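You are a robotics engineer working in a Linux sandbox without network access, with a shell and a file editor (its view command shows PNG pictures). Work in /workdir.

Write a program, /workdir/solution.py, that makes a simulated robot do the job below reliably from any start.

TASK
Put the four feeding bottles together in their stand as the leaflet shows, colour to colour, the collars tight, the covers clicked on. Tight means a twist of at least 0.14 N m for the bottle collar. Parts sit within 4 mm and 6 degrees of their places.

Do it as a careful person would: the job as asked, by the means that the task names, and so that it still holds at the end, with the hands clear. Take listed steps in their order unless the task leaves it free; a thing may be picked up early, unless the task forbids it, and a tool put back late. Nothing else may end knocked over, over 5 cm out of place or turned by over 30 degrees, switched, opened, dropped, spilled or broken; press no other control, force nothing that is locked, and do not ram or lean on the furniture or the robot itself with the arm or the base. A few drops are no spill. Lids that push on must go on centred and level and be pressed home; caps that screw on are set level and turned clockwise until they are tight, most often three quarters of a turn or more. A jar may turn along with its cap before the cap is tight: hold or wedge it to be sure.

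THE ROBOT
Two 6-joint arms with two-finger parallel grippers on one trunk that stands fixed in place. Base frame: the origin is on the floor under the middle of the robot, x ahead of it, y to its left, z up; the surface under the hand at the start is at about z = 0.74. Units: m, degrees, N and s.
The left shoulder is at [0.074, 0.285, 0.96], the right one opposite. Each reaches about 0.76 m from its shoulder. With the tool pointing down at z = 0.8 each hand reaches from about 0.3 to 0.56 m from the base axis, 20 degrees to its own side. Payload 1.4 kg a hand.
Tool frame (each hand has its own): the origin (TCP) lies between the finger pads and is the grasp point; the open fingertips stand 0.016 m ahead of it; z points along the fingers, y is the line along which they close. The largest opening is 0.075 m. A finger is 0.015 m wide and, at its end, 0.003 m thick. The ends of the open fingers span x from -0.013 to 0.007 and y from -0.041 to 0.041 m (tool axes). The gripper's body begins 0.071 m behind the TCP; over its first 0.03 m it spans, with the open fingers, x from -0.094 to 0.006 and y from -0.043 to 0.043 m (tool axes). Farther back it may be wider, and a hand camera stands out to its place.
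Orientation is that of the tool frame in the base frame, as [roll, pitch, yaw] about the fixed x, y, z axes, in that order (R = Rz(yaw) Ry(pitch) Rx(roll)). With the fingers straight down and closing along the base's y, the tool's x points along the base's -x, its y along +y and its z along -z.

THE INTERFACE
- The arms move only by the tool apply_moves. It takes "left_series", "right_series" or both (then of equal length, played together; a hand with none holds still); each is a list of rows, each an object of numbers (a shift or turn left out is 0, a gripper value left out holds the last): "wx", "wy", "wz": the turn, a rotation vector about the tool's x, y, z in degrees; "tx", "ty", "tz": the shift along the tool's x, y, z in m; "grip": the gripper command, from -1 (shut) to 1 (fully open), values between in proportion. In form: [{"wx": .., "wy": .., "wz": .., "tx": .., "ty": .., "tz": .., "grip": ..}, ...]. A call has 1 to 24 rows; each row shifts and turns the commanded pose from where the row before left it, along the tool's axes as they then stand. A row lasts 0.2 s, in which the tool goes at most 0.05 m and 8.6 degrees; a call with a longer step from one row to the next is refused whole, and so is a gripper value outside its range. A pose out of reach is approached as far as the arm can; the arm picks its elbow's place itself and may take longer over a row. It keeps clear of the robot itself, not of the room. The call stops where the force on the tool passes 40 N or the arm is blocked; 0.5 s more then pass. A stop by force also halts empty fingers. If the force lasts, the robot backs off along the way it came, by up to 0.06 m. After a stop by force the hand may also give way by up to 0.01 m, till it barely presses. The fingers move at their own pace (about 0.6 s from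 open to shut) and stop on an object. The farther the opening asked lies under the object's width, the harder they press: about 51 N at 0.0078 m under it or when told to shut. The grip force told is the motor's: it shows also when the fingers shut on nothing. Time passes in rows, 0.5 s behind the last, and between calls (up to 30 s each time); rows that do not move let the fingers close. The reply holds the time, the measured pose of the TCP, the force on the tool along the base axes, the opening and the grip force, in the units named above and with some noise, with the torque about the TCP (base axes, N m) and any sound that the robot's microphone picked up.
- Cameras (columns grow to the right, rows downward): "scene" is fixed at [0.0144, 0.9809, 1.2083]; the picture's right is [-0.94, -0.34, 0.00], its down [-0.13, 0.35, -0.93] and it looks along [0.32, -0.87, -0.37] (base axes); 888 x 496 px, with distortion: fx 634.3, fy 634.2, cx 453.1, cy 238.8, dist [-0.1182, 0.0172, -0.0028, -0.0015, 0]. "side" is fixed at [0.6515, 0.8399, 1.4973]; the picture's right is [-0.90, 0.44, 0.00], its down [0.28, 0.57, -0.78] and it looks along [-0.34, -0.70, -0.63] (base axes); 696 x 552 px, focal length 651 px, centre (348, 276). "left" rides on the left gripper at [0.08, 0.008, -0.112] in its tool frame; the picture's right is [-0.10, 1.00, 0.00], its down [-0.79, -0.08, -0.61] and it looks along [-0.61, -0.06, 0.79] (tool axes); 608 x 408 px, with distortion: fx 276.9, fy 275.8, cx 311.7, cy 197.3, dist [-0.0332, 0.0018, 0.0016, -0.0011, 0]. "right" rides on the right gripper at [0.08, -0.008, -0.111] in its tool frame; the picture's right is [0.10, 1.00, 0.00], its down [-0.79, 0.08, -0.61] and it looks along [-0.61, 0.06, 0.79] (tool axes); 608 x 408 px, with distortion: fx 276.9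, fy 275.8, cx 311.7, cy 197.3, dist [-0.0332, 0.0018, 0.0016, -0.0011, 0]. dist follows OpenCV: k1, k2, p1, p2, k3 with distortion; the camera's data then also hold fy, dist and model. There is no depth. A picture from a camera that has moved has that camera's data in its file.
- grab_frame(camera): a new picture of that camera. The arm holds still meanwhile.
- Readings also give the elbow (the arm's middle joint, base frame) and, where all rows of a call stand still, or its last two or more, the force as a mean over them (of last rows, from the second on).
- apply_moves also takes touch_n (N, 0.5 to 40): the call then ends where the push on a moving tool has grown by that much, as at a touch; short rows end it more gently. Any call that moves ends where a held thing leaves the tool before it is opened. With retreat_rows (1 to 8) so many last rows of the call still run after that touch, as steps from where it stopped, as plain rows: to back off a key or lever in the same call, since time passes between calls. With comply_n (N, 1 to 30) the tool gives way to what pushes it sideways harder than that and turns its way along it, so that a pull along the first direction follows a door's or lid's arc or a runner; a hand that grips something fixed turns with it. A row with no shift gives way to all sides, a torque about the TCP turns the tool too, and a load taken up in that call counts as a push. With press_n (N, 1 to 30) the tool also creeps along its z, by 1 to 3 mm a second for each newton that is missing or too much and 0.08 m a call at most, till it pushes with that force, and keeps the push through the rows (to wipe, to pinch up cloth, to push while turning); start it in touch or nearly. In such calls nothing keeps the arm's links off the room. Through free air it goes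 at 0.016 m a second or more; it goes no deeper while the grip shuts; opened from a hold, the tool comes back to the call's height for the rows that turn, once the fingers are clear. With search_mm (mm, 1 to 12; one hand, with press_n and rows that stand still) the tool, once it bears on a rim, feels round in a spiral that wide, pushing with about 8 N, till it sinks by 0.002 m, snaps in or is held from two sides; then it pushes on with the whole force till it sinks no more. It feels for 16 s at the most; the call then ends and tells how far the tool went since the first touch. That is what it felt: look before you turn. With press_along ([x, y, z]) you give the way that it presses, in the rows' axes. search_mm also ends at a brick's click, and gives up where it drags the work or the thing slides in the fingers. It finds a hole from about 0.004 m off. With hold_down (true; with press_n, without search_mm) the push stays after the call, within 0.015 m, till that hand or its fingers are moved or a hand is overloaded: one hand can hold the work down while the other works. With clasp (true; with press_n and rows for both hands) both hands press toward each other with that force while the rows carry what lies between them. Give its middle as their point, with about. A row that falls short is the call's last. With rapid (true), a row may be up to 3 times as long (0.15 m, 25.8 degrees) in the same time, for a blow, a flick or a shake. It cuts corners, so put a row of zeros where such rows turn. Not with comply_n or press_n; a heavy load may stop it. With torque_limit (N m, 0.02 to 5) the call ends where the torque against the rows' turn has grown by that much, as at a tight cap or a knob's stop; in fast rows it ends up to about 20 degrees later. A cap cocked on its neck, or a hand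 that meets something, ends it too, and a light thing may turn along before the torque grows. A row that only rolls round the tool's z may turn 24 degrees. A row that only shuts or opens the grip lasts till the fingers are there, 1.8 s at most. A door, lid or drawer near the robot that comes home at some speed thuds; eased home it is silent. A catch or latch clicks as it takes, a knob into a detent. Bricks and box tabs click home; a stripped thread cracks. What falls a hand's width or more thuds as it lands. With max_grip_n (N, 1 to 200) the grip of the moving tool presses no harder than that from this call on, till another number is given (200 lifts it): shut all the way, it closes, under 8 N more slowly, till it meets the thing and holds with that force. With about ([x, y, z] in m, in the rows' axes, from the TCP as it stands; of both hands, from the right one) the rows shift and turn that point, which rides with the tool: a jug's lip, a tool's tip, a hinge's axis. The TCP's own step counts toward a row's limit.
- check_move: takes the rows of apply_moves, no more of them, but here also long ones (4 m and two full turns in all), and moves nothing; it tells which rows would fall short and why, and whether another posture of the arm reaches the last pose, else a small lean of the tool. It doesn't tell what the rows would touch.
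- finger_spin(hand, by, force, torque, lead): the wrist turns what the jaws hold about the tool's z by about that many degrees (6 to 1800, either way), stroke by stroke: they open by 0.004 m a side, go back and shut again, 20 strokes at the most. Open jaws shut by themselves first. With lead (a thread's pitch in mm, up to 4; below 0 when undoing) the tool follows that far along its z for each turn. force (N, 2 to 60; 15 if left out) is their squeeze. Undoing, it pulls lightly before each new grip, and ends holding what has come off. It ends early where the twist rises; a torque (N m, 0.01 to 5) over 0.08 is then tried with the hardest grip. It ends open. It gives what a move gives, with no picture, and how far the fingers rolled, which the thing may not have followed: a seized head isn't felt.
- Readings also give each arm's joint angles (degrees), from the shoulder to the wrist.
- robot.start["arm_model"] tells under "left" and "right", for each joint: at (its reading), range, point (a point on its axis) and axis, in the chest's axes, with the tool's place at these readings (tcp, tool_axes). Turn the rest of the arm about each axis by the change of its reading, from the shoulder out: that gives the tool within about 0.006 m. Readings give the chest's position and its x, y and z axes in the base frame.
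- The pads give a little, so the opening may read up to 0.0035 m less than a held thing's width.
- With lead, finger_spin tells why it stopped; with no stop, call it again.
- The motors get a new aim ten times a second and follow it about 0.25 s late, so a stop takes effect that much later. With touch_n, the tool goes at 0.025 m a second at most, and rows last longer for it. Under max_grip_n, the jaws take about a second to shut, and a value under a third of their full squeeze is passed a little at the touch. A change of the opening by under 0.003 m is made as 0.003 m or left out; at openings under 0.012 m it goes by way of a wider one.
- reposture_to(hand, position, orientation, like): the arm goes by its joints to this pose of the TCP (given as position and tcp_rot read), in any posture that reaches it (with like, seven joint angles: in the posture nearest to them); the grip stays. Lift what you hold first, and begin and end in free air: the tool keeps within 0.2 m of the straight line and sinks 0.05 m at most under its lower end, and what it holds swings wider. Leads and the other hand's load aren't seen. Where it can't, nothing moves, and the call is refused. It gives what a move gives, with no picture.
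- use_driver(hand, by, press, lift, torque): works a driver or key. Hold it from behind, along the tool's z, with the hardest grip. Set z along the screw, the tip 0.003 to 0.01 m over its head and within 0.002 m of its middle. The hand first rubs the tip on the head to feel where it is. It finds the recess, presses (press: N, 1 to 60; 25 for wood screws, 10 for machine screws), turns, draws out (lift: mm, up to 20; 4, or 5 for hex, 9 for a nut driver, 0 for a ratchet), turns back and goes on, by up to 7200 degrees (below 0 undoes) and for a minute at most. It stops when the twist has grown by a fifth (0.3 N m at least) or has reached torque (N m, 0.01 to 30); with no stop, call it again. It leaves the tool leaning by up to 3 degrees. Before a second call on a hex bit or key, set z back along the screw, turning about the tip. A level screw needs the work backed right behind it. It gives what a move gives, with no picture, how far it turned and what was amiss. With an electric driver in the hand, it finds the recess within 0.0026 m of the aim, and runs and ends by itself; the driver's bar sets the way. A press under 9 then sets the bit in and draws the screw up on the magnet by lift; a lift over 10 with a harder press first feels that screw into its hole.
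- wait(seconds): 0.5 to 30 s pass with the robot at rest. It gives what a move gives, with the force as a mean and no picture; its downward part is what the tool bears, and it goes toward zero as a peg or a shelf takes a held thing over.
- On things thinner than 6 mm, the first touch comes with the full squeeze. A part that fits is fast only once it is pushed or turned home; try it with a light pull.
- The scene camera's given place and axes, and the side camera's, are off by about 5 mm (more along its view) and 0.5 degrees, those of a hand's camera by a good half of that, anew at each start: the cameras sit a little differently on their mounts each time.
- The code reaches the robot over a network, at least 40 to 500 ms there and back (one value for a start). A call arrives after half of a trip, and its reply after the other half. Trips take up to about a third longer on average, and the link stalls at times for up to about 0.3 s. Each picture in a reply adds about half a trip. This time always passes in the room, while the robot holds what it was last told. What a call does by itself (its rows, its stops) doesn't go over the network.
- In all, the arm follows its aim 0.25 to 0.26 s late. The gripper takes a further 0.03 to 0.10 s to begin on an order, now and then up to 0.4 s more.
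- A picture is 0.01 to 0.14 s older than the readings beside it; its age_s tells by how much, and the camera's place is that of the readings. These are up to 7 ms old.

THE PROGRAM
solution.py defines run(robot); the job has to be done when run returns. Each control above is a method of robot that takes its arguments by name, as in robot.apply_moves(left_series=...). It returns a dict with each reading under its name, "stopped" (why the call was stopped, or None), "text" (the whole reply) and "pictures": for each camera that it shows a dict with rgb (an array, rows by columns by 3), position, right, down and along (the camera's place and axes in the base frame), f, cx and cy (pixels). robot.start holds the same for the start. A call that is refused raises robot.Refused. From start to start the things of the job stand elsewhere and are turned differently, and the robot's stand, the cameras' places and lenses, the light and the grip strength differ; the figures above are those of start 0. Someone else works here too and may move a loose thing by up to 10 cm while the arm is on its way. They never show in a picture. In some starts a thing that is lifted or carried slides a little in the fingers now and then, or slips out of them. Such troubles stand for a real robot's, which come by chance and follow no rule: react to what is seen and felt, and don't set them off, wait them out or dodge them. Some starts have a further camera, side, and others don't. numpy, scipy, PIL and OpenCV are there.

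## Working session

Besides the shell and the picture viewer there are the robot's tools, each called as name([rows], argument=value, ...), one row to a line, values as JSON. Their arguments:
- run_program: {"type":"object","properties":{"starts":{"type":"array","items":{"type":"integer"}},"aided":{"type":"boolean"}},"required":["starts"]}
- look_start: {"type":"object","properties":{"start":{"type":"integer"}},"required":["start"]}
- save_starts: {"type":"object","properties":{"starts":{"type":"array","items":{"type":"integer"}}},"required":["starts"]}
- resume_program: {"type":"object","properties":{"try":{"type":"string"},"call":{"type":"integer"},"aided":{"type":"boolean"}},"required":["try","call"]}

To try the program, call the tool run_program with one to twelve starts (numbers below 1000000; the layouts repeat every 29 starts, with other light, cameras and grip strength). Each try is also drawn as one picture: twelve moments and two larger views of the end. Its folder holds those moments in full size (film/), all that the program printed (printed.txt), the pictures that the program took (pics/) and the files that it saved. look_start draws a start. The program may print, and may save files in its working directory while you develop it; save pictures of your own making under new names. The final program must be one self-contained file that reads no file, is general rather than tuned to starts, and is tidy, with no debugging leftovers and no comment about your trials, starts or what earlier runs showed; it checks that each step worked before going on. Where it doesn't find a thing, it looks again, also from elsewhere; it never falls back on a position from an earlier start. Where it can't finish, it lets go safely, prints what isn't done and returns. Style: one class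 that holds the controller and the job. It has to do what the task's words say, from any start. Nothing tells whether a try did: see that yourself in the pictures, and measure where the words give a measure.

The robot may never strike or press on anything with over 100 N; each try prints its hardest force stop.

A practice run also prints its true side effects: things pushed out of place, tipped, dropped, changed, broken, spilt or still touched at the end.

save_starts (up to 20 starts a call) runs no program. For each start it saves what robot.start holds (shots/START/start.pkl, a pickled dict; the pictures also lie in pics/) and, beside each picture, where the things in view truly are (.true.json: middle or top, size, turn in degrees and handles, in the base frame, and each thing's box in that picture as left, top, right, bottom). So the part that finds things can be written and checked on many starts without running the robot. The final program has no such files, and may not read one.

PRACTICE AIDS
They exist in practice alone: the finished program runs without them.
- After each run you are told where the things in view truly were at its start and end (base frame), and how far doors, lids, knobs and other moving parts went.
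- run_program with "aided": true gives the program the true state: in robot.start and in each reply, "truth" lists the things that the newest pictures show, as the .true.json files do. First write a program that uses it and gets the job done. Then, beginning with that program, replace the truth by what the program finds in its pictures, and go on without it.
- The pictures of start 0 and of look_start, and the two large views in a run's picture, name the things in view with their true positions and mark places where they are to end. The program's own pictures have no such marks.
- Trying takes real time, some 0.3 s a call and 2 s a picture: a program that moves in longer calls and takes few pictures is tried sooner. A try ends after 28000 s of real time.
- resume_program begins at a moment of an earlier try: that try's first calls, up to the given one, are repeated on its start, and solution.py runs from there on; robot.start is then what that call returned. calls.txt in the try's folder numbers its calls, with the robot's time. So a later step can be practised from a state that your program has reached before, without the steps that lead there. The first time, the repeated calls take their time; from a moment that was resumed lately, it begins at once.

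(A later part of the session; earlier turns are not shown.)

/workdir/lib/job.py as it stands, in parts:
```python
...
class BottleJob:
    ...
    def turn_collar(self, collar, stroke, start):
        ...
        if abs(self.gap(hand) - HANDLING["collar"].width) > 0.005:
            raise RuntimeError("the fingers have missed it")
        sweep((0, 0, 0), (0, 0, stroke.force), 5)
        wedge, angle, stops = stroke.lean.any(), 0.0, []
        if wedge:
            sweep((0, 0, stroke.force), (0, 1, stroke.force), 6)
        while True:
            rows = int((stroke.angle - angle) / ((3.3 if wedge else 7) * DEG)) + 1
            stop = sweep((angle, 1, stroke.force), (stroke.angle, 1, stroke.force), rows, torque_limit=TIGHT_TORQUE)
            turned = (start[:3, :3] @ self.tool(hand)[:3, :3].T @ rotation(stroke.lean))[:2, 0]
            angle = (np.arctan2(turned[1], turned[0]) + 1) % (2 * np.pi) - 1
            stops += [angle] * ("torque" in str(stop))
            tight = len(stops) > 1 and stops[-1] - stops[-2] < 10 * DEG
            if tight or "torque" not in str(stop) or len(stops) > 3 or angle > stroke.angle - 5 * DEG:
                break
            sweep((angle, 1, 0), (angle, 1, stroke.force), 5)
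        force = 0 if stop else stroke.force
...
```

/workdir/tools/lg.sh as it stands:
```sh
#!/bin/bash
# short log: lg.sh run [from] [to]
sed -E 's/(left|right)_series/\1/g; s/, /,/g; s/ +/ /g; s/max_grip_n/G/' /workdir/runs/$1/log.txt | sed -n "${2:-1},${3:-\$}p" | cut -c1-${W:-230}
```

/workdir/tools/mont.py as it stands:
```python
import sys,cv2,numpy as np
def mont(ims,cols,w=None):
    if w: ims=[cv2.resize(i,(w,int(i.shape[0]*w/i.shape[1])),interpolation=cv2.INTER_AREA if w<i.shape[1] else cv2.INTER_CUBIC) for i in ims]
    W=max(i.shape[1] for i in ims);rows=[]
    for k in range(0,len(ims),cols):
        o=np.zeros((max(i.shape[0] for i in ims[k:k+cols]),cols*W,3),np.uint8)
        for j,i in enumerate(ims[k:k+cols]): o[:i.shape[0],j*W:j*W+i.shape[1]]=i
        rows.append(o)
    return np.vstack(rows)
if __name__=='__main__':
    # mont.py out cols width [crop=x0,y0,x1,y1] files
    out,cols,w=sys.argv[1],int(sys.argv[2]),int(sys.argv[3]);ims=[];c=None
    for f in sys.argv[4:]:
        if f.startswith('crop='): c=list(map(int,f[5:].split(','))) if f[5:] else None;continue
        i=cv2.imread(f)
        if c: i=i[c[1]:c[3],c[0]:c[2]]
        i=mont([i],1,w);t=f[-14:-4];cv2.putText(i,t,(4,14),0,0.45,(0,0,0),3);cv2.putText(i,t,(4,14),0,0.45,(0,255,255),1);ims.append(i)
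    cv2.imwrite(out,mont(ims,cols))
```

View /workdir/runs/024_start0/film.png

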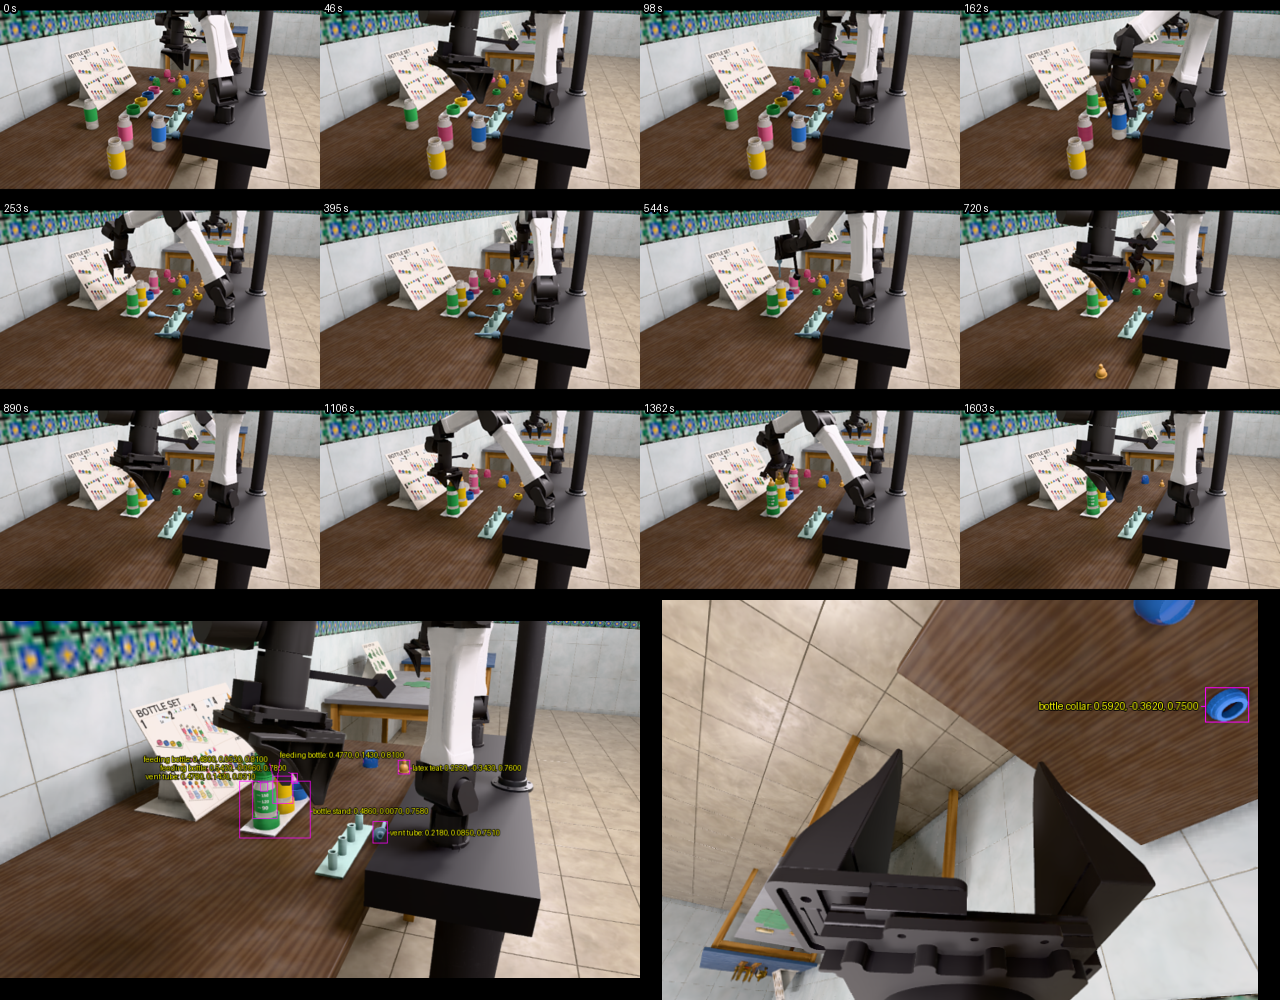

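```bash
cd /workdir; sed -n 191,260p runs/024_start0/log.txt | grep "^  look" | cut -c1-140 | head -12;  grep -vE "^  #|^  look|^CHECK" runs/024_start22/log.txt | sed -E 's/ +/ /g; s/\[ /[/g' | cut -c1-130 | sed -n 28,112p; python3 tools/mont.py v/a.jpg 3 600 runs/024_start0/d/{050,051,052,053,054,055}.jpg
```

```text
  look 51 #161 left rinp96 rinb80 riny94 ring100 botp88 boty87 botg42 teay88 teay81 teay100 colp100 colb70 colg94 covp96 covb83 covy98 covg8
  look 52 #163 left rinp100 rinb80 riny94 ring90 boty80 botg83 venp100 venp93 teay96 teay92 colp100 coly97 colg89 covb75 covy98
  look 53 #165 left rinp58 rinb65 botp94 teay97 colp100 colb61 colg94 covp92 covb57 covy89
  look 54 #167 left rinp100 rinb40 riny100 botp94 boty89 colg80 covy100 covg75
  look 55 #170 right rinp94 rinb75 riny100 botp84 boty85 teay100 colp100 colb100 colg90 covp83 covb81 covy97 covg95
  look 56 #172 right rinp100 rinb63 ring100 botp81 botg88 venp94 venp88 venp100 teay100 coly92 colg93 covg85
  look 57 #174 right rinp100 botp85 colb100 covp77 covg69
  look 58 #176 right rinp90 rinb73 riny95 ring95 boty86 botg50 venp100 venp100 venp93 venp50
  look 59 #179 left riny100 ring86 boty94 botg85 venp68 venp91 venp94 teay100 teay95 coly94 colg100
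  look 60 #181 left rinp100 rinb0 riny100 ring95 botp89 boty93 botg95
  look 61 #183 left rinp100 botp94 teay85 teay92 teay96 colp100 colb72 colg100 covb77 covy87 covg77
  look 62 #185 left riny100 ring100 boty81 botg92 venp93 venp85 venp98 venp89 teay90 teay100 coly96 colg100
 VERIFY bottle0p [-1.27 -0.05 -0.23] [-0.21 -0.05 100. ] m0.77 s0.67
STEP vent3p ring pink setbacks 0 t 200 cpu 23 [323.36 558.21 743.28] [-0.16 -0.98 0.15]
 PLAN 4.6 left z [-0.02 0.61 -0.79] lean 45 None cpu 0.2
 HOLD vent3p [67.53 1.1 73.47] [-72.01 -1.3 -69.37] m0.97 s0.81 g31.9
 HOLD vent3p [67.82 1.13 73.19] [-72.86 -1.38 -68.48] m0.91 s0.80 g31.9
 HOLD vent3p [68.3 1.12 73.48] [-73.92 -1.43 -67.34] m0.68 s0.45 g31.9
 LETGO vent3p [5.29 -1.69 7.2 ] [-1.95 0.26 99.98]
 VERIFY vent3p [-0.95 -0.39 0.6 ] [-0.85 0.79 99.99] m0.96 s0.33
STEP vent1p ring green setbacks 0 t 231 cpu 25 [413.74 -23.71 752.05] [-1. 0.02 0.05]
 PLAN 5.2 right z [0.29 -0.01 -0.96] lean 70 None cpu 0.3
 HOLD vent1p [-81.39 -0.98 40.6 ] [93.37 1.31 -35.79] m0.58 s0.74 g31.9
 HOLD vent1p [-81.99 -0.43 39.46] [94.13 0.83 -33.76] m0.61 s0.75 g31.9
 HOLD vent1p [-82. -0.35 39.24] [94.11 0.84 -33.81] m0.00 s0.31 g31.9
TROUBLE vent1p RuntimeError('it does not show in the fingers') ['bring', 'put', 'check_hold', 'check_hold']
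 HOLD vent1p [-81.39 0.73 52.2 ] [88.79 -0.22 -45.99] m1.00 s0.74 g31.9
 HOLD vent1p [-81.32 0.73 52.37] [88.69 -0.24 -46.2 ] m1.00 s0.73 g31.9
 HOLD vent1p [-81.34 0.75 52.35] [88.67 -0.27 -46.23] m1.00 s0.73 g31.9
 LETGO vent1p [164.76 -191.3 -38.48] [-49.8 -85.51 14.44]
STEP vent2p ring blue setbacks 0 t 283 cpu 30 [154.17 301.45 733.02] [0.78 -0.52 0.35]
TROUBLE vent2p RuntimeError('it is nowhere to be seen') []
STEP vent0p ring yellow setbacks 0 t 386 cpu 39 [326.03 64.73 744.17] [0.63 0.77 0.13]
 PLAN 5.6 left z [-0.01 -0.27 -0.96] lean 70 None cpu 0.3
 HOLD vent0p [-82.86 0.73 40.34] [93.71 -0.77 -34.91] m0.92 s0.72 g32.1
 HOLD vent0p [-83.44 0.96 40.12] [94.09 -1.03 -33.84] m0.56 s0.76 g32.1
 HOLD vent0p [-83.58 1.11 39.63] [94.25 -1.16 -33.4 ] m0.68 s0.33 g32.1
 LETGO vent0p [4.11 0.58 11.4 ] [-2.96 -1.51 99.94]
 VERIFY vent0p [-0.48 -0.44 0.47] [0.65 -0.87 99.99] m0.91 s0.42
STEP vent1p ring green setbacks 1 t 423 cpu 41 [607.18 -290.3 745.13] [-0.48 -0.87 0.14]
 PLAN 5.8 right z [0.35 0.33 -0.88] lean 55 None cpu 0.2
 HOLD vent1p [77.18 0.82 60.42] [-82.46 -0.47 -56.57] m0.99 s0.76 g32.1
 HOLD vent1p [77.08 0.81 60.24] [-82.88 -0.45 -55.95] m0.86 s0.76 g32.1
 HOLD vent1p [77.27 0.83 60.36] [-83.25 -0.44 -55.4 ] m0.83 s0.46 g32.1
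 LETGO vent1p [3.8 1.84 5.51] [-1.24 -0.64 99.99]
 VERIFY vent1p [-1.11 -0.89 0.62] [0.48 0.37 100. ] m0.72 s0.33
STEP vent2p ring blue setbacks 4 t 460 cpu 43 [154.13 301.52 733.05] [0.78 -0.52 0.34]
 PLAN inf cpu 0.3
 HOLD teat0y [4.91 -0.3 18.13] [-12.22 0.82 -99.25] m0.89 s0.60 g20.8
 HOLD teat0y [5.44 -0.41 18.92] [-8.25 0.76 -99.66] m0.82 s0.64 g20.8
 HOLD teat0y [5.36 -0.44 18.46] [-6.22 0.51 -99.81] m0.84 s0.63 g20.8
 LETGO teat0y [-129.31 -145.46 -130.58] [-0.4 0.13 100. ]
STEP vent2p ring blue setbacks 4.5 t 485 cpu 46 [154.27 301.48 733.09] [0.78 -0.52 0.35]
 PLAN inf cpu 0.3
 HOLD teat0y [7. -0.04 19.07] [-22.9 -0.97 -97.34] m0.78 s0.66 g21.3
 HOLD teat0y [6.53 0.05 19.86] [-23.23 -0.19 -97.26] m0.85 s0.64 g21.3
 HOLD teat0y [6.02 0.12 21.22] [-26.14 0.03 -96.52] m0.82 s0.65 g21.3
 LETGO teat0y [-129.91 -146.11 -134.73] [-0.24 0.12 100. ]
STEP vent2p ring blue setbacks 5.0 t 509 cpu 49 [154.06 301.26 733.14] [0.78 -0.52 0.34]
 PLAN inf cpu 0.3
 HOLD teat0y [7.46 -0.02 18.25] [-22.44 0.59 -97.45] m0.86 s0.62 g20.5
 HOLD teat0y [7.89 -0.08 18.45] [-25.43 1. -96.71] m0.78 s0.65 g20.5
 HOLD teat0y [7.77 -0.09 19.17] [-28.47 1.32 -95.85] m0.88 s0.63 g20.5
 LETGO teat0y [-129.54 -145.71 -133.96] [0.2 0.11 100. ]
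STEP vent2p ring blue setbacks 5.5 t 532 cpu 52 [153.37 300.8 733.11] [0.78 -0.52 0.35]
 PLAN inf cpu 0.3
 HOLD teat0y [6.87 -0.07 19.68] [-20.88 0.79 -97.79] m0.91 s0.66 g21.3
 HOLD teat0y [6.95 -0.1 19.87] [-22.58 0.85 -97.41] m0.91 s0.64 g21.3
 HOLD teat0y [7.06 -0.09 20.45] [-25.5 1.13 -96.69] m0.87 s0.66 g21.3
 LETGO teat0y [-128.64 -146.26 -134.15] [0.15 0.19 100. ]
STEP vent2p ring blue setbacks 6.0 t 556 cpu 54 [152.73 300.69 733.12] [0.78 -0.52 0.34]
 PLAN inf cpu 0.3
 HOLD teat0y [6.64 0.15 18.98] [-23.2 -0.52 -97.27] m0.66 s0.61 g19.4
 HOLD teat0y [6.58 0.04 19.34] [-25.68 0.17 -96.65] m0.83 s0.63 g20.3
 HOLD teat0y [6.36 0.05 20.32] [-28.44 0.52 -95.87] m0.82 s0.64 g20.3
 LETGO teat0y [-128.81 -146.18 -134.76] [0.22 0.72 100. ]
STEP vent2p ring blue setbacks 6.5 t 581 cpu 57 [152.54 300.55 733.14] [0.78 -0.52 0.34]
 PLAN inf cpu 0.3
 HOLD teat0y [6.03 0.06 18.39] [-21.73 -0.5 -97.61] m0.79 s0.63 g21.9
 HOLD teat0y [6.01 0.11 18.99] [-24.44 -0.07 -96.97] m0.79 s0.64 g21.9
 HOLD teat0y [5.97 0.12 19.94] [-28.09 0.25 -95.97] m0.85 s0.62 g21.9
 LETGO teat0y [-129.36 -146.25 -134.42] [0.33 0.73 100. ]
STEP vent2p ring blue setbacks 7.0 t 606 cpu 60 [152.4 300.45 733.13] [0.78 -0.53 0.34]
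 PLAN inf cpu 0.3
 HOLD teat0y [5.8 -0.05 18.88] [-21.81 0.56 -97.59] m0.80 s0.60 g21.6
 HOLD teat0y [6.12 -0.07 18.73] [-23.62 1.21 -97.16] m0.89 s0.62 g21.6
 HOLD teat0y [6.1 -0.16 19.53] [-26.78 1.51 -96.34] m0.77 s0.61 g21.6
 LETGO teat0y [-128.04 -145.26 -134.85] [0.01 0.31 100. ]
STEP vent2p ring blue setbacks 7.5 t 628 cpu 62 [152.2 300.28 733.13] [0.78 -0.53 0.34]
 PLAN inf cpu 0.3
 HOLD teat0y [6.32 -0.07 18.41] [-21.3 1.51 -97.69] m0.87 s0.61 g21.3
 HOLD teat0y [6.54 -0.12 18.56] [-23.39 2.24 -97.2 ] m0.87 s0.63 g21.3
 HOLD teat0y [6.39 -0.23 19.4 ] [-25.92 2.48 -96.55] m0.85 s0.65 g21.3
 LETGO teat0y [-127.55 -145.94 -134.83] [0.13 0.27 100. ]
STEP vent2p ring blue setbacks 8.0 t 651 cpu 65 [151.99 300.26 733.12] [0.78 -0.53 0.34]
 PLAN inf cpu 0.3
 HOLD teat0y [5.98 0.21 18.59] [-22.51 -1.25 -97.43] m0.79 s0.62 g21.6
```

View /workdir/v/a.jpg

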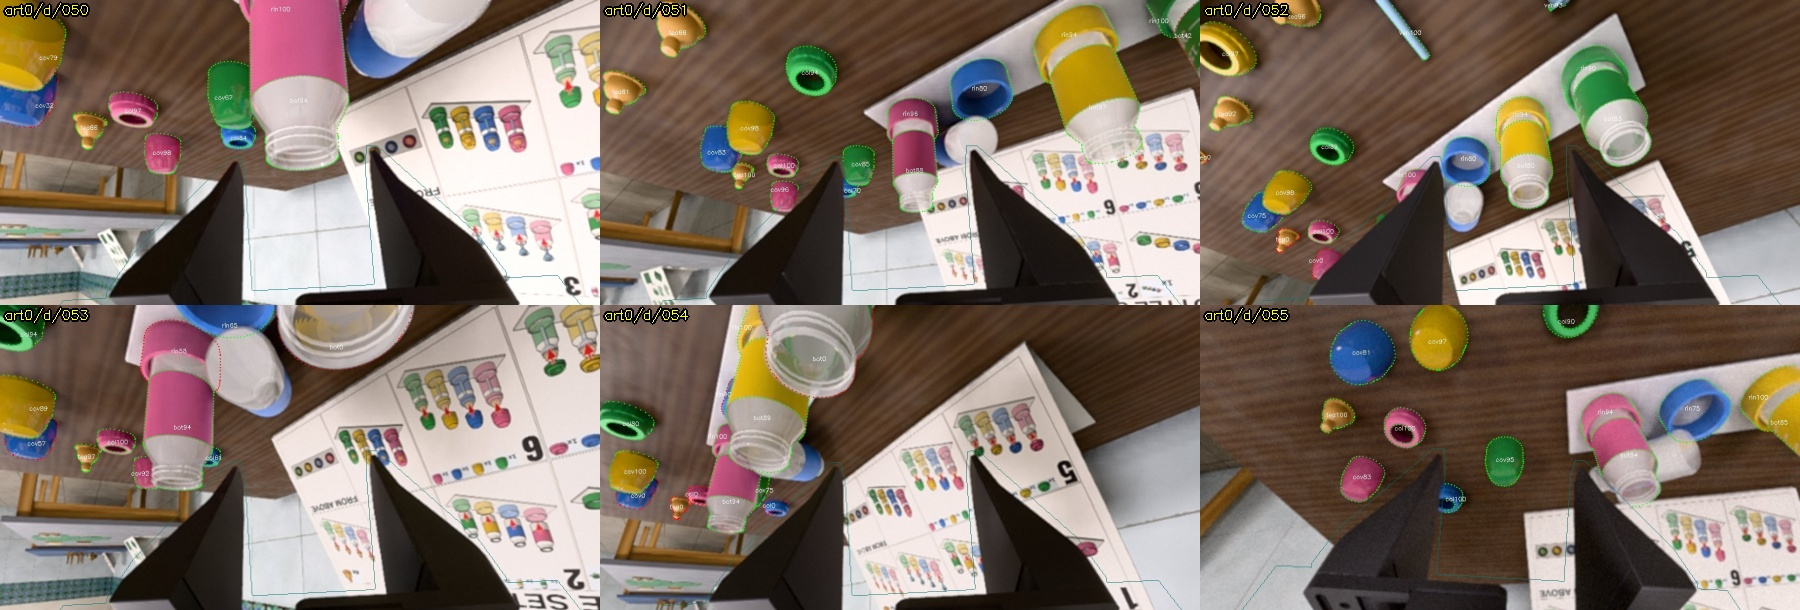

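```bash
cd /workdir; grep -vE "^  #|^  look|^CHECK" runs/024_start22/log.txt | sed -E 's/ +/ /g; s/\[ /[/g' | cut -c1-130 | sed -n '122,200p' | grep -v HOLD; ls runs/024_start22/film
```

```text
STEP teat0y ring pink setbacks 0 t 701 cpu 71 [313.58 27.27 740.02] [0. 0. 1.]
 PLAN 3.5 right z [0.24 0.66 -0.71] lean 45 None cpu 0.6
 LETGO teat0y [2.25 3.03 1.9 ] [-1.21 -1.25 99.98]
 VERIFY teat0y [1.96 1.97 3.37] [2.8 7.13 99.71] m0.67 s1.00
STEP teat3y ring green setbacks 0 t 731 cpu 75 [258.25 -272.25 740.33] [0. 0. 1.]
 PLAN 3.2 right z [0.09 0.15 -0.98] lean 10 None cpu 0.5
 LETGO teat3y [-0.29 -1.33 3.94] [0.27 0.62 100. ]
 VERIFY teat3y [-0.14 -0.62 0.66] [0.82 0.28 100. ] m0.97 s1.00
STEP teat2y ring yellow setbacks 0 t 760 cpu 79 [223.86 -75.05 740.16] [0. 0. 1.]
 PLAN 3.7 right z [-0.24 0.66 -0.71] lean 45 None cpu 0.6
TROUBLE teat2y RuntimeError('it does not show in the fingers') ['bring', 'pick', 'check_hold', 'check_hold']
STEP teat2y ring yellow setbacks 1 t 782 cpu 83 [9.55 0. 17.12] [-0.7 0. -0.71]
 PLAN inf cpu 0.3
 LETGO teat1y [-186.16 -84.34 -131.85] [-0.16 -0.38 100. ]
STEP teat2y ring yellow setbacks 1.5 t 808 cpu 87 [9.55 0. 17.12] [-0.7 0. -0.71]
 PLAN inf cpu 0.3
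 LETGO teat1y [-188.21 -83.99 -133.1 ] [0.14 0.31 100. ]
STEP teat2y ring yellow setbacks 2.0 t 832 cpu 91 [9.55 0. 17.12] [-0.7 0. -0.71]
 PLAN inf cpu 0.3
 LETGO teat1y [-188.45 -83.78 -133.85] [0.21 0.01 100. ]
STEP teat2y ring yellow setbacks 2.5 t 856 cpu 95 [9.55 0. 17.12] [-0.7 0. -0.71]
 PLAN inf cpu 0.3
 LETGO teat1y [-188.25 -83.06 -133.88] [0.04 0.3 100. ]
STEP teat2y ring yellow setbacks 3.0 t 880 cpu 99 [9.55 0. 17.12] [-0.7 0. -0.71]
 PLAN inf cpu 0.3
 LETGO teat1y [-188.14 -83.55 -132.2 ] [0.26 0.16 100. ]
STEP teat2y ring yellow setbacks 3.5 t 906 cpu 103 [9.55 0. 17.12] [-0.7 0. -0.71]
 PLAN inf cpu 0.3
 LETGO teat1y [-189.07 -83.24 -133.29] [0.22 0.15 100. ]
STEP teat2y ring yellow setbacks 4.0 t 931 cpu 107 [9.55 0. 17.12] [-0.7 0. -0.71]
 PLAN inf cpu 0.3
 LETGO teat1y [-188.34 -81.46 -133.39] [0.05 -0.13 100. ]
STEP teat2y ring yellow setbacks 4.5 t 955 cpu 112 [9.55 0. 17.12] [-0.7 0. -0.71]
 PLAN inf cpu 0.3
 LETGO teat1y [-188.75 -83.03 -133.89] [-0.07 0.18 100. ]
STEP teat2y ring yellow setbacks 5.0 t 980 cpu 116 [9.55 0. 17.12] [-0.7 0. -0.71]
 PLAN inf cpu 0.3
 LETGO teat1y [-188.14 -82.94 -132.67] [0.17 0.22 100. ]
STEP teat2y ring yellow setbacks 5.5 t 1005 cpu 120 [9.55 0. 17.12] [-0.7 0. -0.71]
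 PLAN inf cpu 0.3
 LETGO teat1y [-188.88 -83.42 -134.12] [0.26 -0.04 100. ]
00_0s.png
01_105s.png
02_213s.png
03_534s.png
04_899s.png
05_1231s.png
06_1882s.png
07_2448s.png
08_3010s.png
09_3699s.png
10_4323s.png
11_5132s.png
```

```bash
cd /workdir; for r in 024_start0 024_start22; do grep -B8 -m3 "TROUBLE.*does not show" runs/$r/log.txt | grep -E "^  look|TROU|G=|max_grip" | cut -c1-200; done; grep -n "vent2p" runs/024_start22/log.txt | head -8 | cut -c1-250
```

```text
  look 136 #435 left teay78 teay84 colp92 colb56 coly94 colg97 covb81 covy73 covg60
  #438 667.5 left_series=1 max_grip_n=6 [0.2648, -0.2083, 0.7633] [-176.5, 24.2, 112.2] F[1.7, -2.2, 0.9] T[0.02, -0.02, -0.02] g27.8/14
  look 137 #440 left teay15 colp97 colb62 coly94 colg100 covp88 covy73 covg73
  look 138 #441 left teay23 colp97 colb62 coly90 colg99 covp83 covy75 covg73
TROUBLE teat1y RuntimeError('it does not show in the fingers') ['bring', 'pick', 'check_hold', 'check_hold']
  look 57 #185 right riny100 botp92 botb86 venp88 venp61 venp96 teay86 teay97 teay53 covp85
  look 58 #188 right ring91 botp100 botb81 botg100 venp87 venp2 venp26 venp95 teay100 teay100 teay77 covp83 covy100 LOST:vent2p[154. 301. 733.]
  look 59 #189 right ring100 botp100 botb78 botg100 venp86 venp0 venp26 venp95 teay100 teay100 teay81 covp84 covy100
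TROUBLE vent1p RuntimeError('it does not show in the fingers') ['bring', 'put', 'check_hold', 'check_hold']
  look 175 #627 right rinp95 rinb96 botp96 botb93 venp58 teay57 teay43 teay72 colg86
  #630 774.4 right_series=1 max_grip_n=6 [0.2317, -0.079, 0.7613] [-177.6, 46.3, -64.9] F[-0.2, 0.4, 1.8] T[-0.03, 0.04, 0.01] g21.6/6
  look 176 #632 right rinp91 rinb95 botp100 botb92 venp2 venp54 teay60 teay62 teay1 colg84
  look 177 #633 right rinp91 rinb92 botp100 botb92 venp0 venp45 teay56 teay68 teay1 colg82
TROUBLE teat2y RuntimeError('it does not show in the fingers') ['bring', 'pick', 'check_hold', 'check_hold']
  look 491 #2511 left riny100 ring100 botg96 teay86 teay100
  #2514 4111.6 left_series=1 max_grip_n=6 [0.2445, -0.0117, 0.76] [-178.8, -3.6, 91.5] F[0.5, 0.0, -0.5] T[0.01, 0.02, -0.01] g27.8/6
  look 492 #2516 left riny100 ring100 botg100 teay80 teay10
  look 493 #2517 left riny100 ring100 botg100 teay82 teay10
TROUBLE teat0y RuntimeError('it does not show in the fingers') ['bring', 'move_aside', 'pick', 'check_hold', 'check_hold']
233:  look 58 #188 right ring91 botp100 botb81 botg100 venp87 venp2 venp26 venp95 teay100 teay100 teay77 covp83 covy100 LOST:vent2p[154. 301. 733.]
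263:STEP vent2p ring blue setbacks 0 t 283 cpu 30 [154.17 301.45 733.02] [ 0.78 -0.52  0.35]
318:TROUBLE vent2p RuntimeError('it is nowhere to be seen') []
329:  look 90 #272 left rinp90 botp94 botb73 venp86 venp76 venp94 teay84 teay96 teay74 colp83 covp100 covb90 covy100 FOUND:vent2p[154. 301. 733.]
393:STEP vent2p ring blue setbacks 4 t 460 cpu 43 [154.13 301.52 733.05] [ 0.78 -0.52  0.34]
423:STEP vent2p ring blue setbacks 4.5 t 485 cpu 46 [154.27 301.48 733.09] [ 0.78 -0.52  0.35]
454:STEP vent2p ring blue setbacks 5.0 t 509 cpu 49 [154.06 301.26 733.14] [ 0.78 -0.52  0.34]
485:STEP vent2p ring blue setbacks 5.5 t 532 cpu 52 [153.37 300.8  733.11] [ 0.78 -0.52  0.35]
```

```bash
cd /workdir; python3 tools/mont.py v/a.jpg 3 600 crop=250,0,1000,620 runs/024_start0/d/{135,136,138}.jpg runs/024_start22/d/{174,175,177,057,059,090}.jpg; n=$(grep -n "look 135 " runs/024_start0/log.txt | cut -d: -f1); tools/lg.sh 024_start0 $n $((n+9))
```

```text
 look 135 #432 left teay83 teay76 colp94 colb61 coly96 colg99 covb90 covy90 covg64
 #433 662.1 left=4 [0.2625,-0.1953,0.7896] [-176.4,23.7,112.6] F[-1.2,2.5,2.5] T[0.06,0.0,0.05] g46.0/0
 #434 663.0 left=1 [0.2623,-0.1986,0.7872] [-176.4,23.9,112.5] F[-1.6,3.6,0.3] T[-0.01,-0.03,0.07] g46.0/0
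 look 136 #435 left teay78 teay84 colp92 colb56 coly94 colg97 covb81 covy73 covg60
 #436 664.5 left=2 [0.2645,-0.2052,0.7676] [-176.4,23.7,112.4] F[-0.5,3.8,1.3] T[0.03,0.0,0.01] g46.0/0
 #437 665.4 left=1 [0.2648,-0.2072,0.764] [-176.4,23.7,112.4] F[-1.0,4.6,0.5] T[0.01,0.02,-0.04] g46.0/0
 #438 667.5 left=1 G=6 [0.2648,-0.2083,0.7633] [-176.5,24.2,112.2] F[1.7,-2.2,0.9] T[0.02,-0.02,-0.02] g27.8/14
 #439 669.3 left=3 [0.2653,-0.2065,0.7918] [-176.5,24.0,112.2] F[0.2,-1.0,-1.0] T[-0.01,-0.01,0.0] g25.5/8
 look 137 #440 left teay15 colp97 colb62 coly94 colg100 covp88 covy73 covg73
 look 138 #441 left teay23 colp97 colb62 coly90 colg99 covp83 covy75 covg73
```

View /workdir/v/a.jpg

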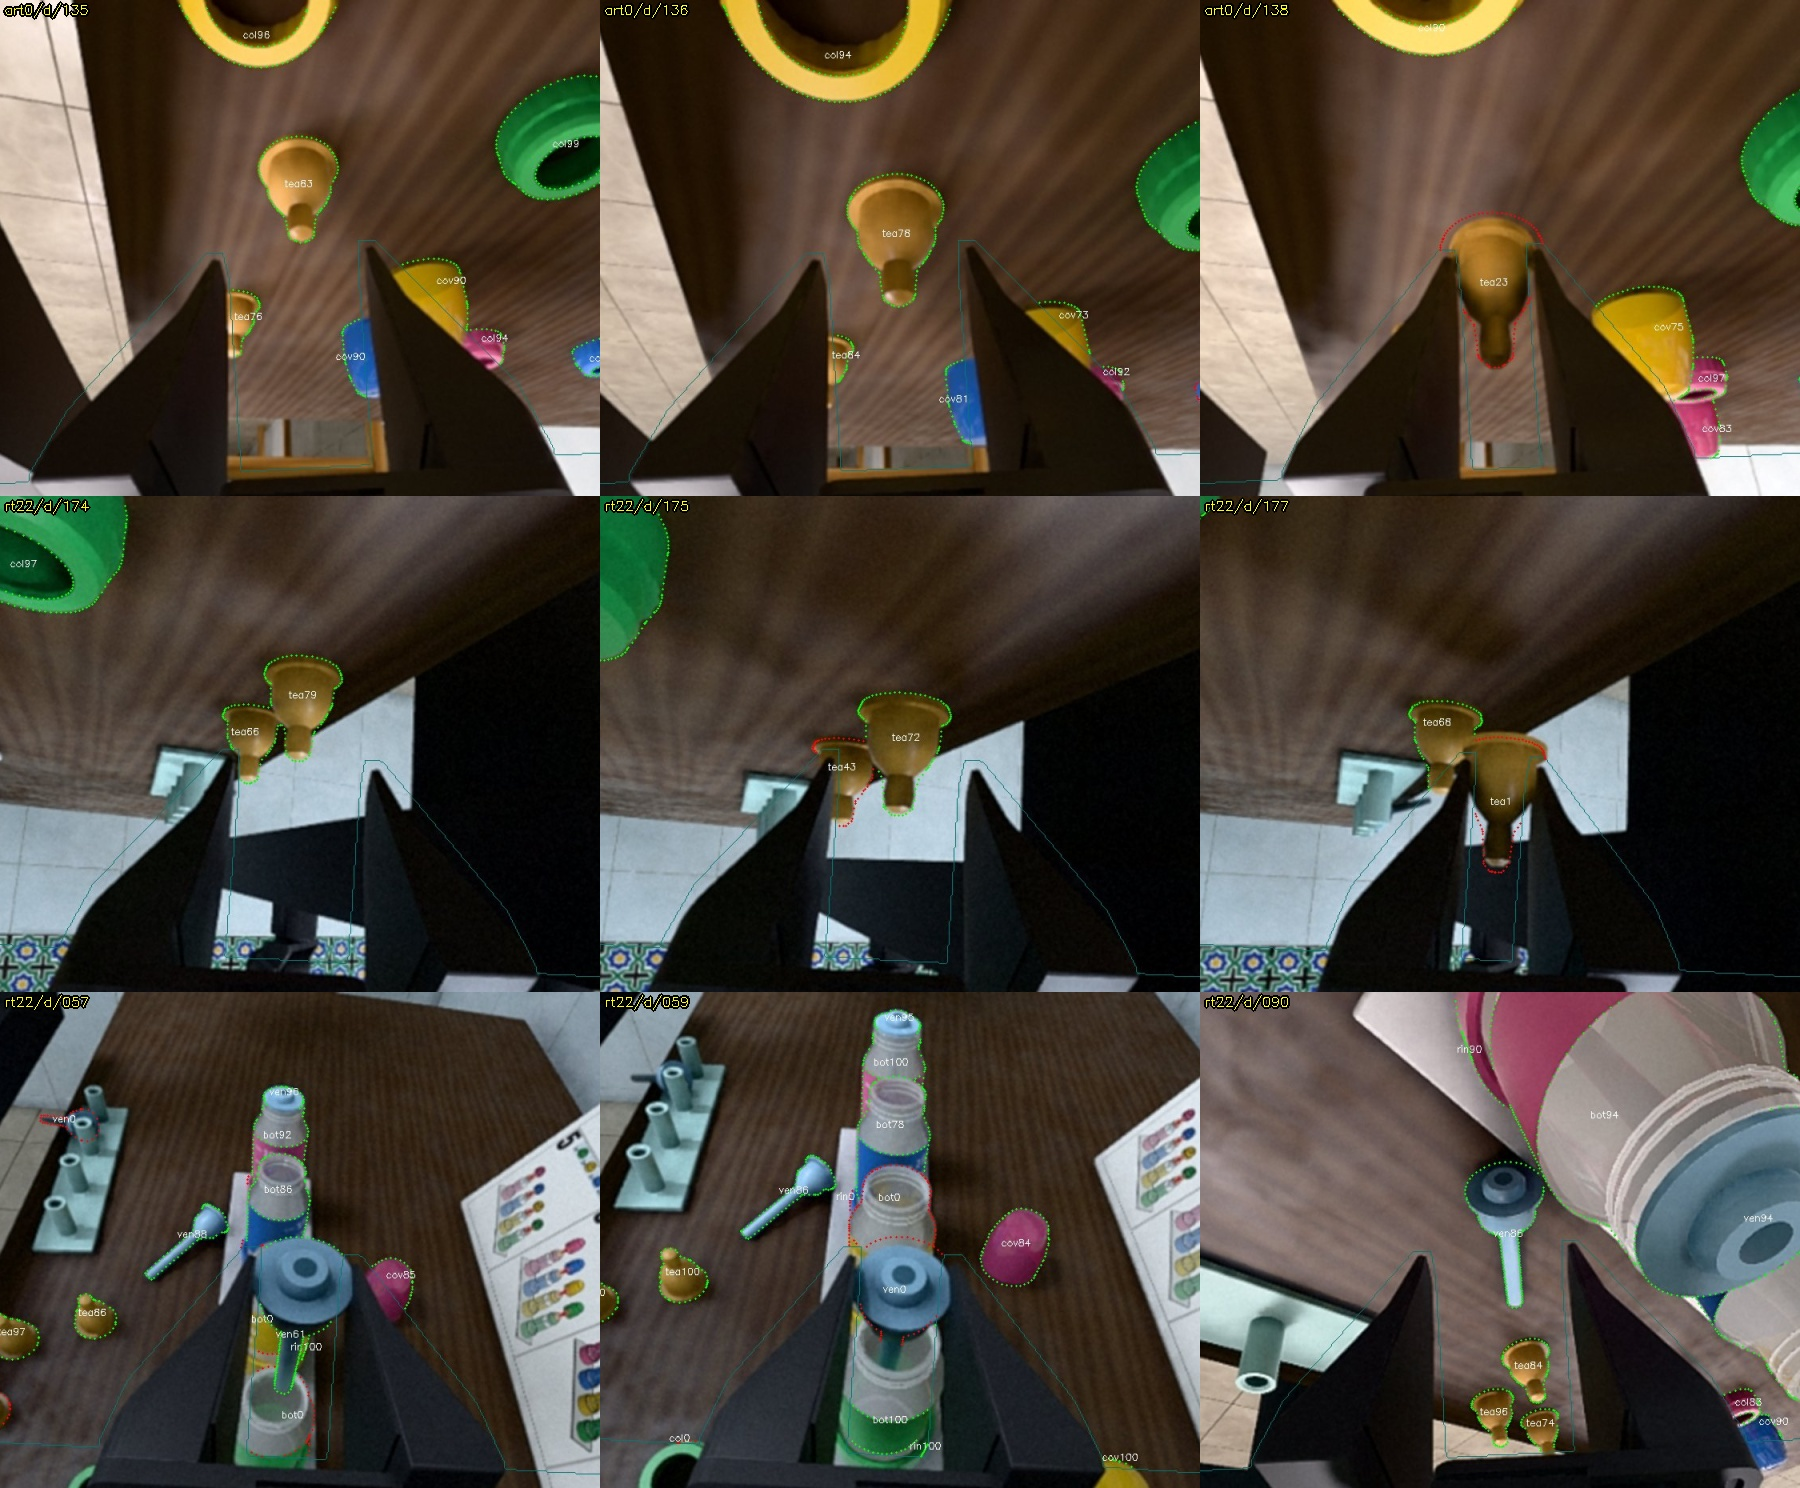

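```bash
cd /workdir; cat > tools/col.py <<'E'
"""col.py run_start from to : one line per call of the screwing, short"""
import sys,re
L=open(f'/workdir/runs/{sys.argv[1]}/log.txt').read().split('\n')[int(sys.argv[2])-1:int(sys.argv[3])]
for l in L:
    m=re.match(r'  #(\d+) ([\d.]+) (\w)\w+_series=(\d+)(.*?) \[(.*?)\] \[(.*?)\] F\[(.*?)\] T\[(.*?)\] g(\S+)(.*)',l)
    if m:
        if len(sys.argv)>4 and 'torque_limit' not in l and 'stop' not in l: continue
        p=[round(float(x)*1e3) for x in m[6].split(',')];r=[round(float(x)) for x in m[7].split(',')];F=[round(float(x)) for x in m[8].split(',')]
        print('#'+m[1],m[2],m[3]+m[4],'TL'*('torque_limit' in m[5]),*p,'|',*r,'|F',*F,'|Tz',m[9].split(',')[2],'g'+m[10],re.sub('the commanded.*','',m[11])[:70])
    elif not l.startswith('  #'): print(re.sub(' +',' ',l)[:130])
E
grep -nE "STEP co|STROKE|TROUBLE co" runs/024_start0/log.txt | cut -c1-100 | head -14;  grep -nE "STEP co|STROKE|TROUBLE co|VERIFY co" runs/024_start22/log.txt | cut -c1-130 | head -16
```

```text
635:STEP collar0p ring pink setbacks 0 t 773 cpu 61 [ 471.8  -366.42  740.01] [0. 0. 1.]
667: STROKE right cost 7.3 angle 150 z [-0.06  0.34 -0.94] lean [-0. -0.  0.]
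714: STROKE right cost 5.2 angle 70 z [ 0.13  0.22 -0.97] lean [-8.99 -0.33  0.  ]
738:STEP collar3g ring green setbacks 0 t 946 cpu 71 [ 375.8  -164.06  739.58] [0. 0. 1.]
775: STROKE left cost 6.6 angle 210 z [ 0.02  0.09 -1.  ] lean [ 0.  0. -0.]
828: STROKE left cost 5.4 angle 70 z [ 0.22  0.13 -0.97] lean [-8.99 -0.37  0.  ]
891:STEP collar2y ring yellow setbacks 0 t 1221 cpu 78 [ 244.06 -135.87  739.55] [0. 0. 1.]
924: STROKE left cost 7.6 angle 130 z [ 0.38  0.32 -0.87] lean [ 0.  0. -0.]
980: STROKE left cost 5.6 angle 70 z [ 0.34  0.   -0.94] lean [ 8.99  0.35 -0.  ]
1013:STEP cover0p ring pink setbacks 0 t 1426 cpu 87 [ 535.28 -455.36  740.15] [0. 0. 1.]
1063:STEP cover3g ring green setbacks 0 t 1483 cpu 91 [ 533.64 -251.09  739.7 ] [0. 0. 1.]
1096:TROUBLE cover3g RuntimeError('no hand can press it') ['click']
1101:STEP cover2y ring yellow setbacks 0 t 1522 cpu 93 [ 379.55 -286.13  739.8 ] [0. 0. 1.]
1133:TROUBLE cover2y RuntimeError('no hand can press it') ['click']
1293:STEP collar0p ring pink setbacks 0 t 1179 cpu 151 [ 342.56 -255.11  739.74] [0. 0. 1.]
1329: VERIFY collar0p [-1.03 -1.41  1.66] [  0.27   0.57 100.  ] m0.94 s0.71
1336: STROKE left cost 5.3 angle 200 z [ 0.02  0.09 -1.  ] lean [ 0.  0. -0.]
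1383: STROKE left cost 5.0 angle 70 z [ 0.13  0.11 -0.98] lean [ 9.  0. -0.]
1452:TROUBLE collar0p RuntimeError('it does not come tight') ['tighten']
1457:STEP collar3g ring green setbacks 0 t 1494 cpu 159 [ 326.61 -136.16  739.48] [0. 0. 1.]
1490: VERIFY collar3g [-0.54  0.02  1.01] [ -0.11  -0.45 100.  ] m0.97 s0.66
1494: STROKE right cost 5.7 angle 210 z [-0.06  0.07 -1.  ] lean [-0. -0.  0.]
1541: STROKE right cost 5.1 angle 70 z [ 0.09  0.24 -0.97] lean [-9. -0.  0.]
1605:TROUBLE collar3g RuntimeError('it does not come tight') ['tighten']
1610:STEP collar0p ring pink setbacks 1 t 1792 cpu 172 [440.33 171.32 858.9 ] [ 0. -0.  1.]
1614: STROKE right cost 13.5 angle 60 z [ 0.12  0.7  -0.71] lean [ 0.  0. -0.]
1705:TROUBLE collar0p RuntimeError('no hand can turn it') ['tighten', 'choose_stroke', 'choose_stroke']
1710:STEP collar3g ring green setbacks 1 t 1978 cpu 177 [439.91 -99.97 858.99] [-0. -0.  1.]
1714: STROKE right cost 5.4 angle 210 z [-0.06  0.07 -1.  ] lean [-0.  0.  0.]
1760: STROKE right cost 5.1 angle 70 z [ 0.09  0.24 -0.97] lean [-9.    0.01  0.  ]
```

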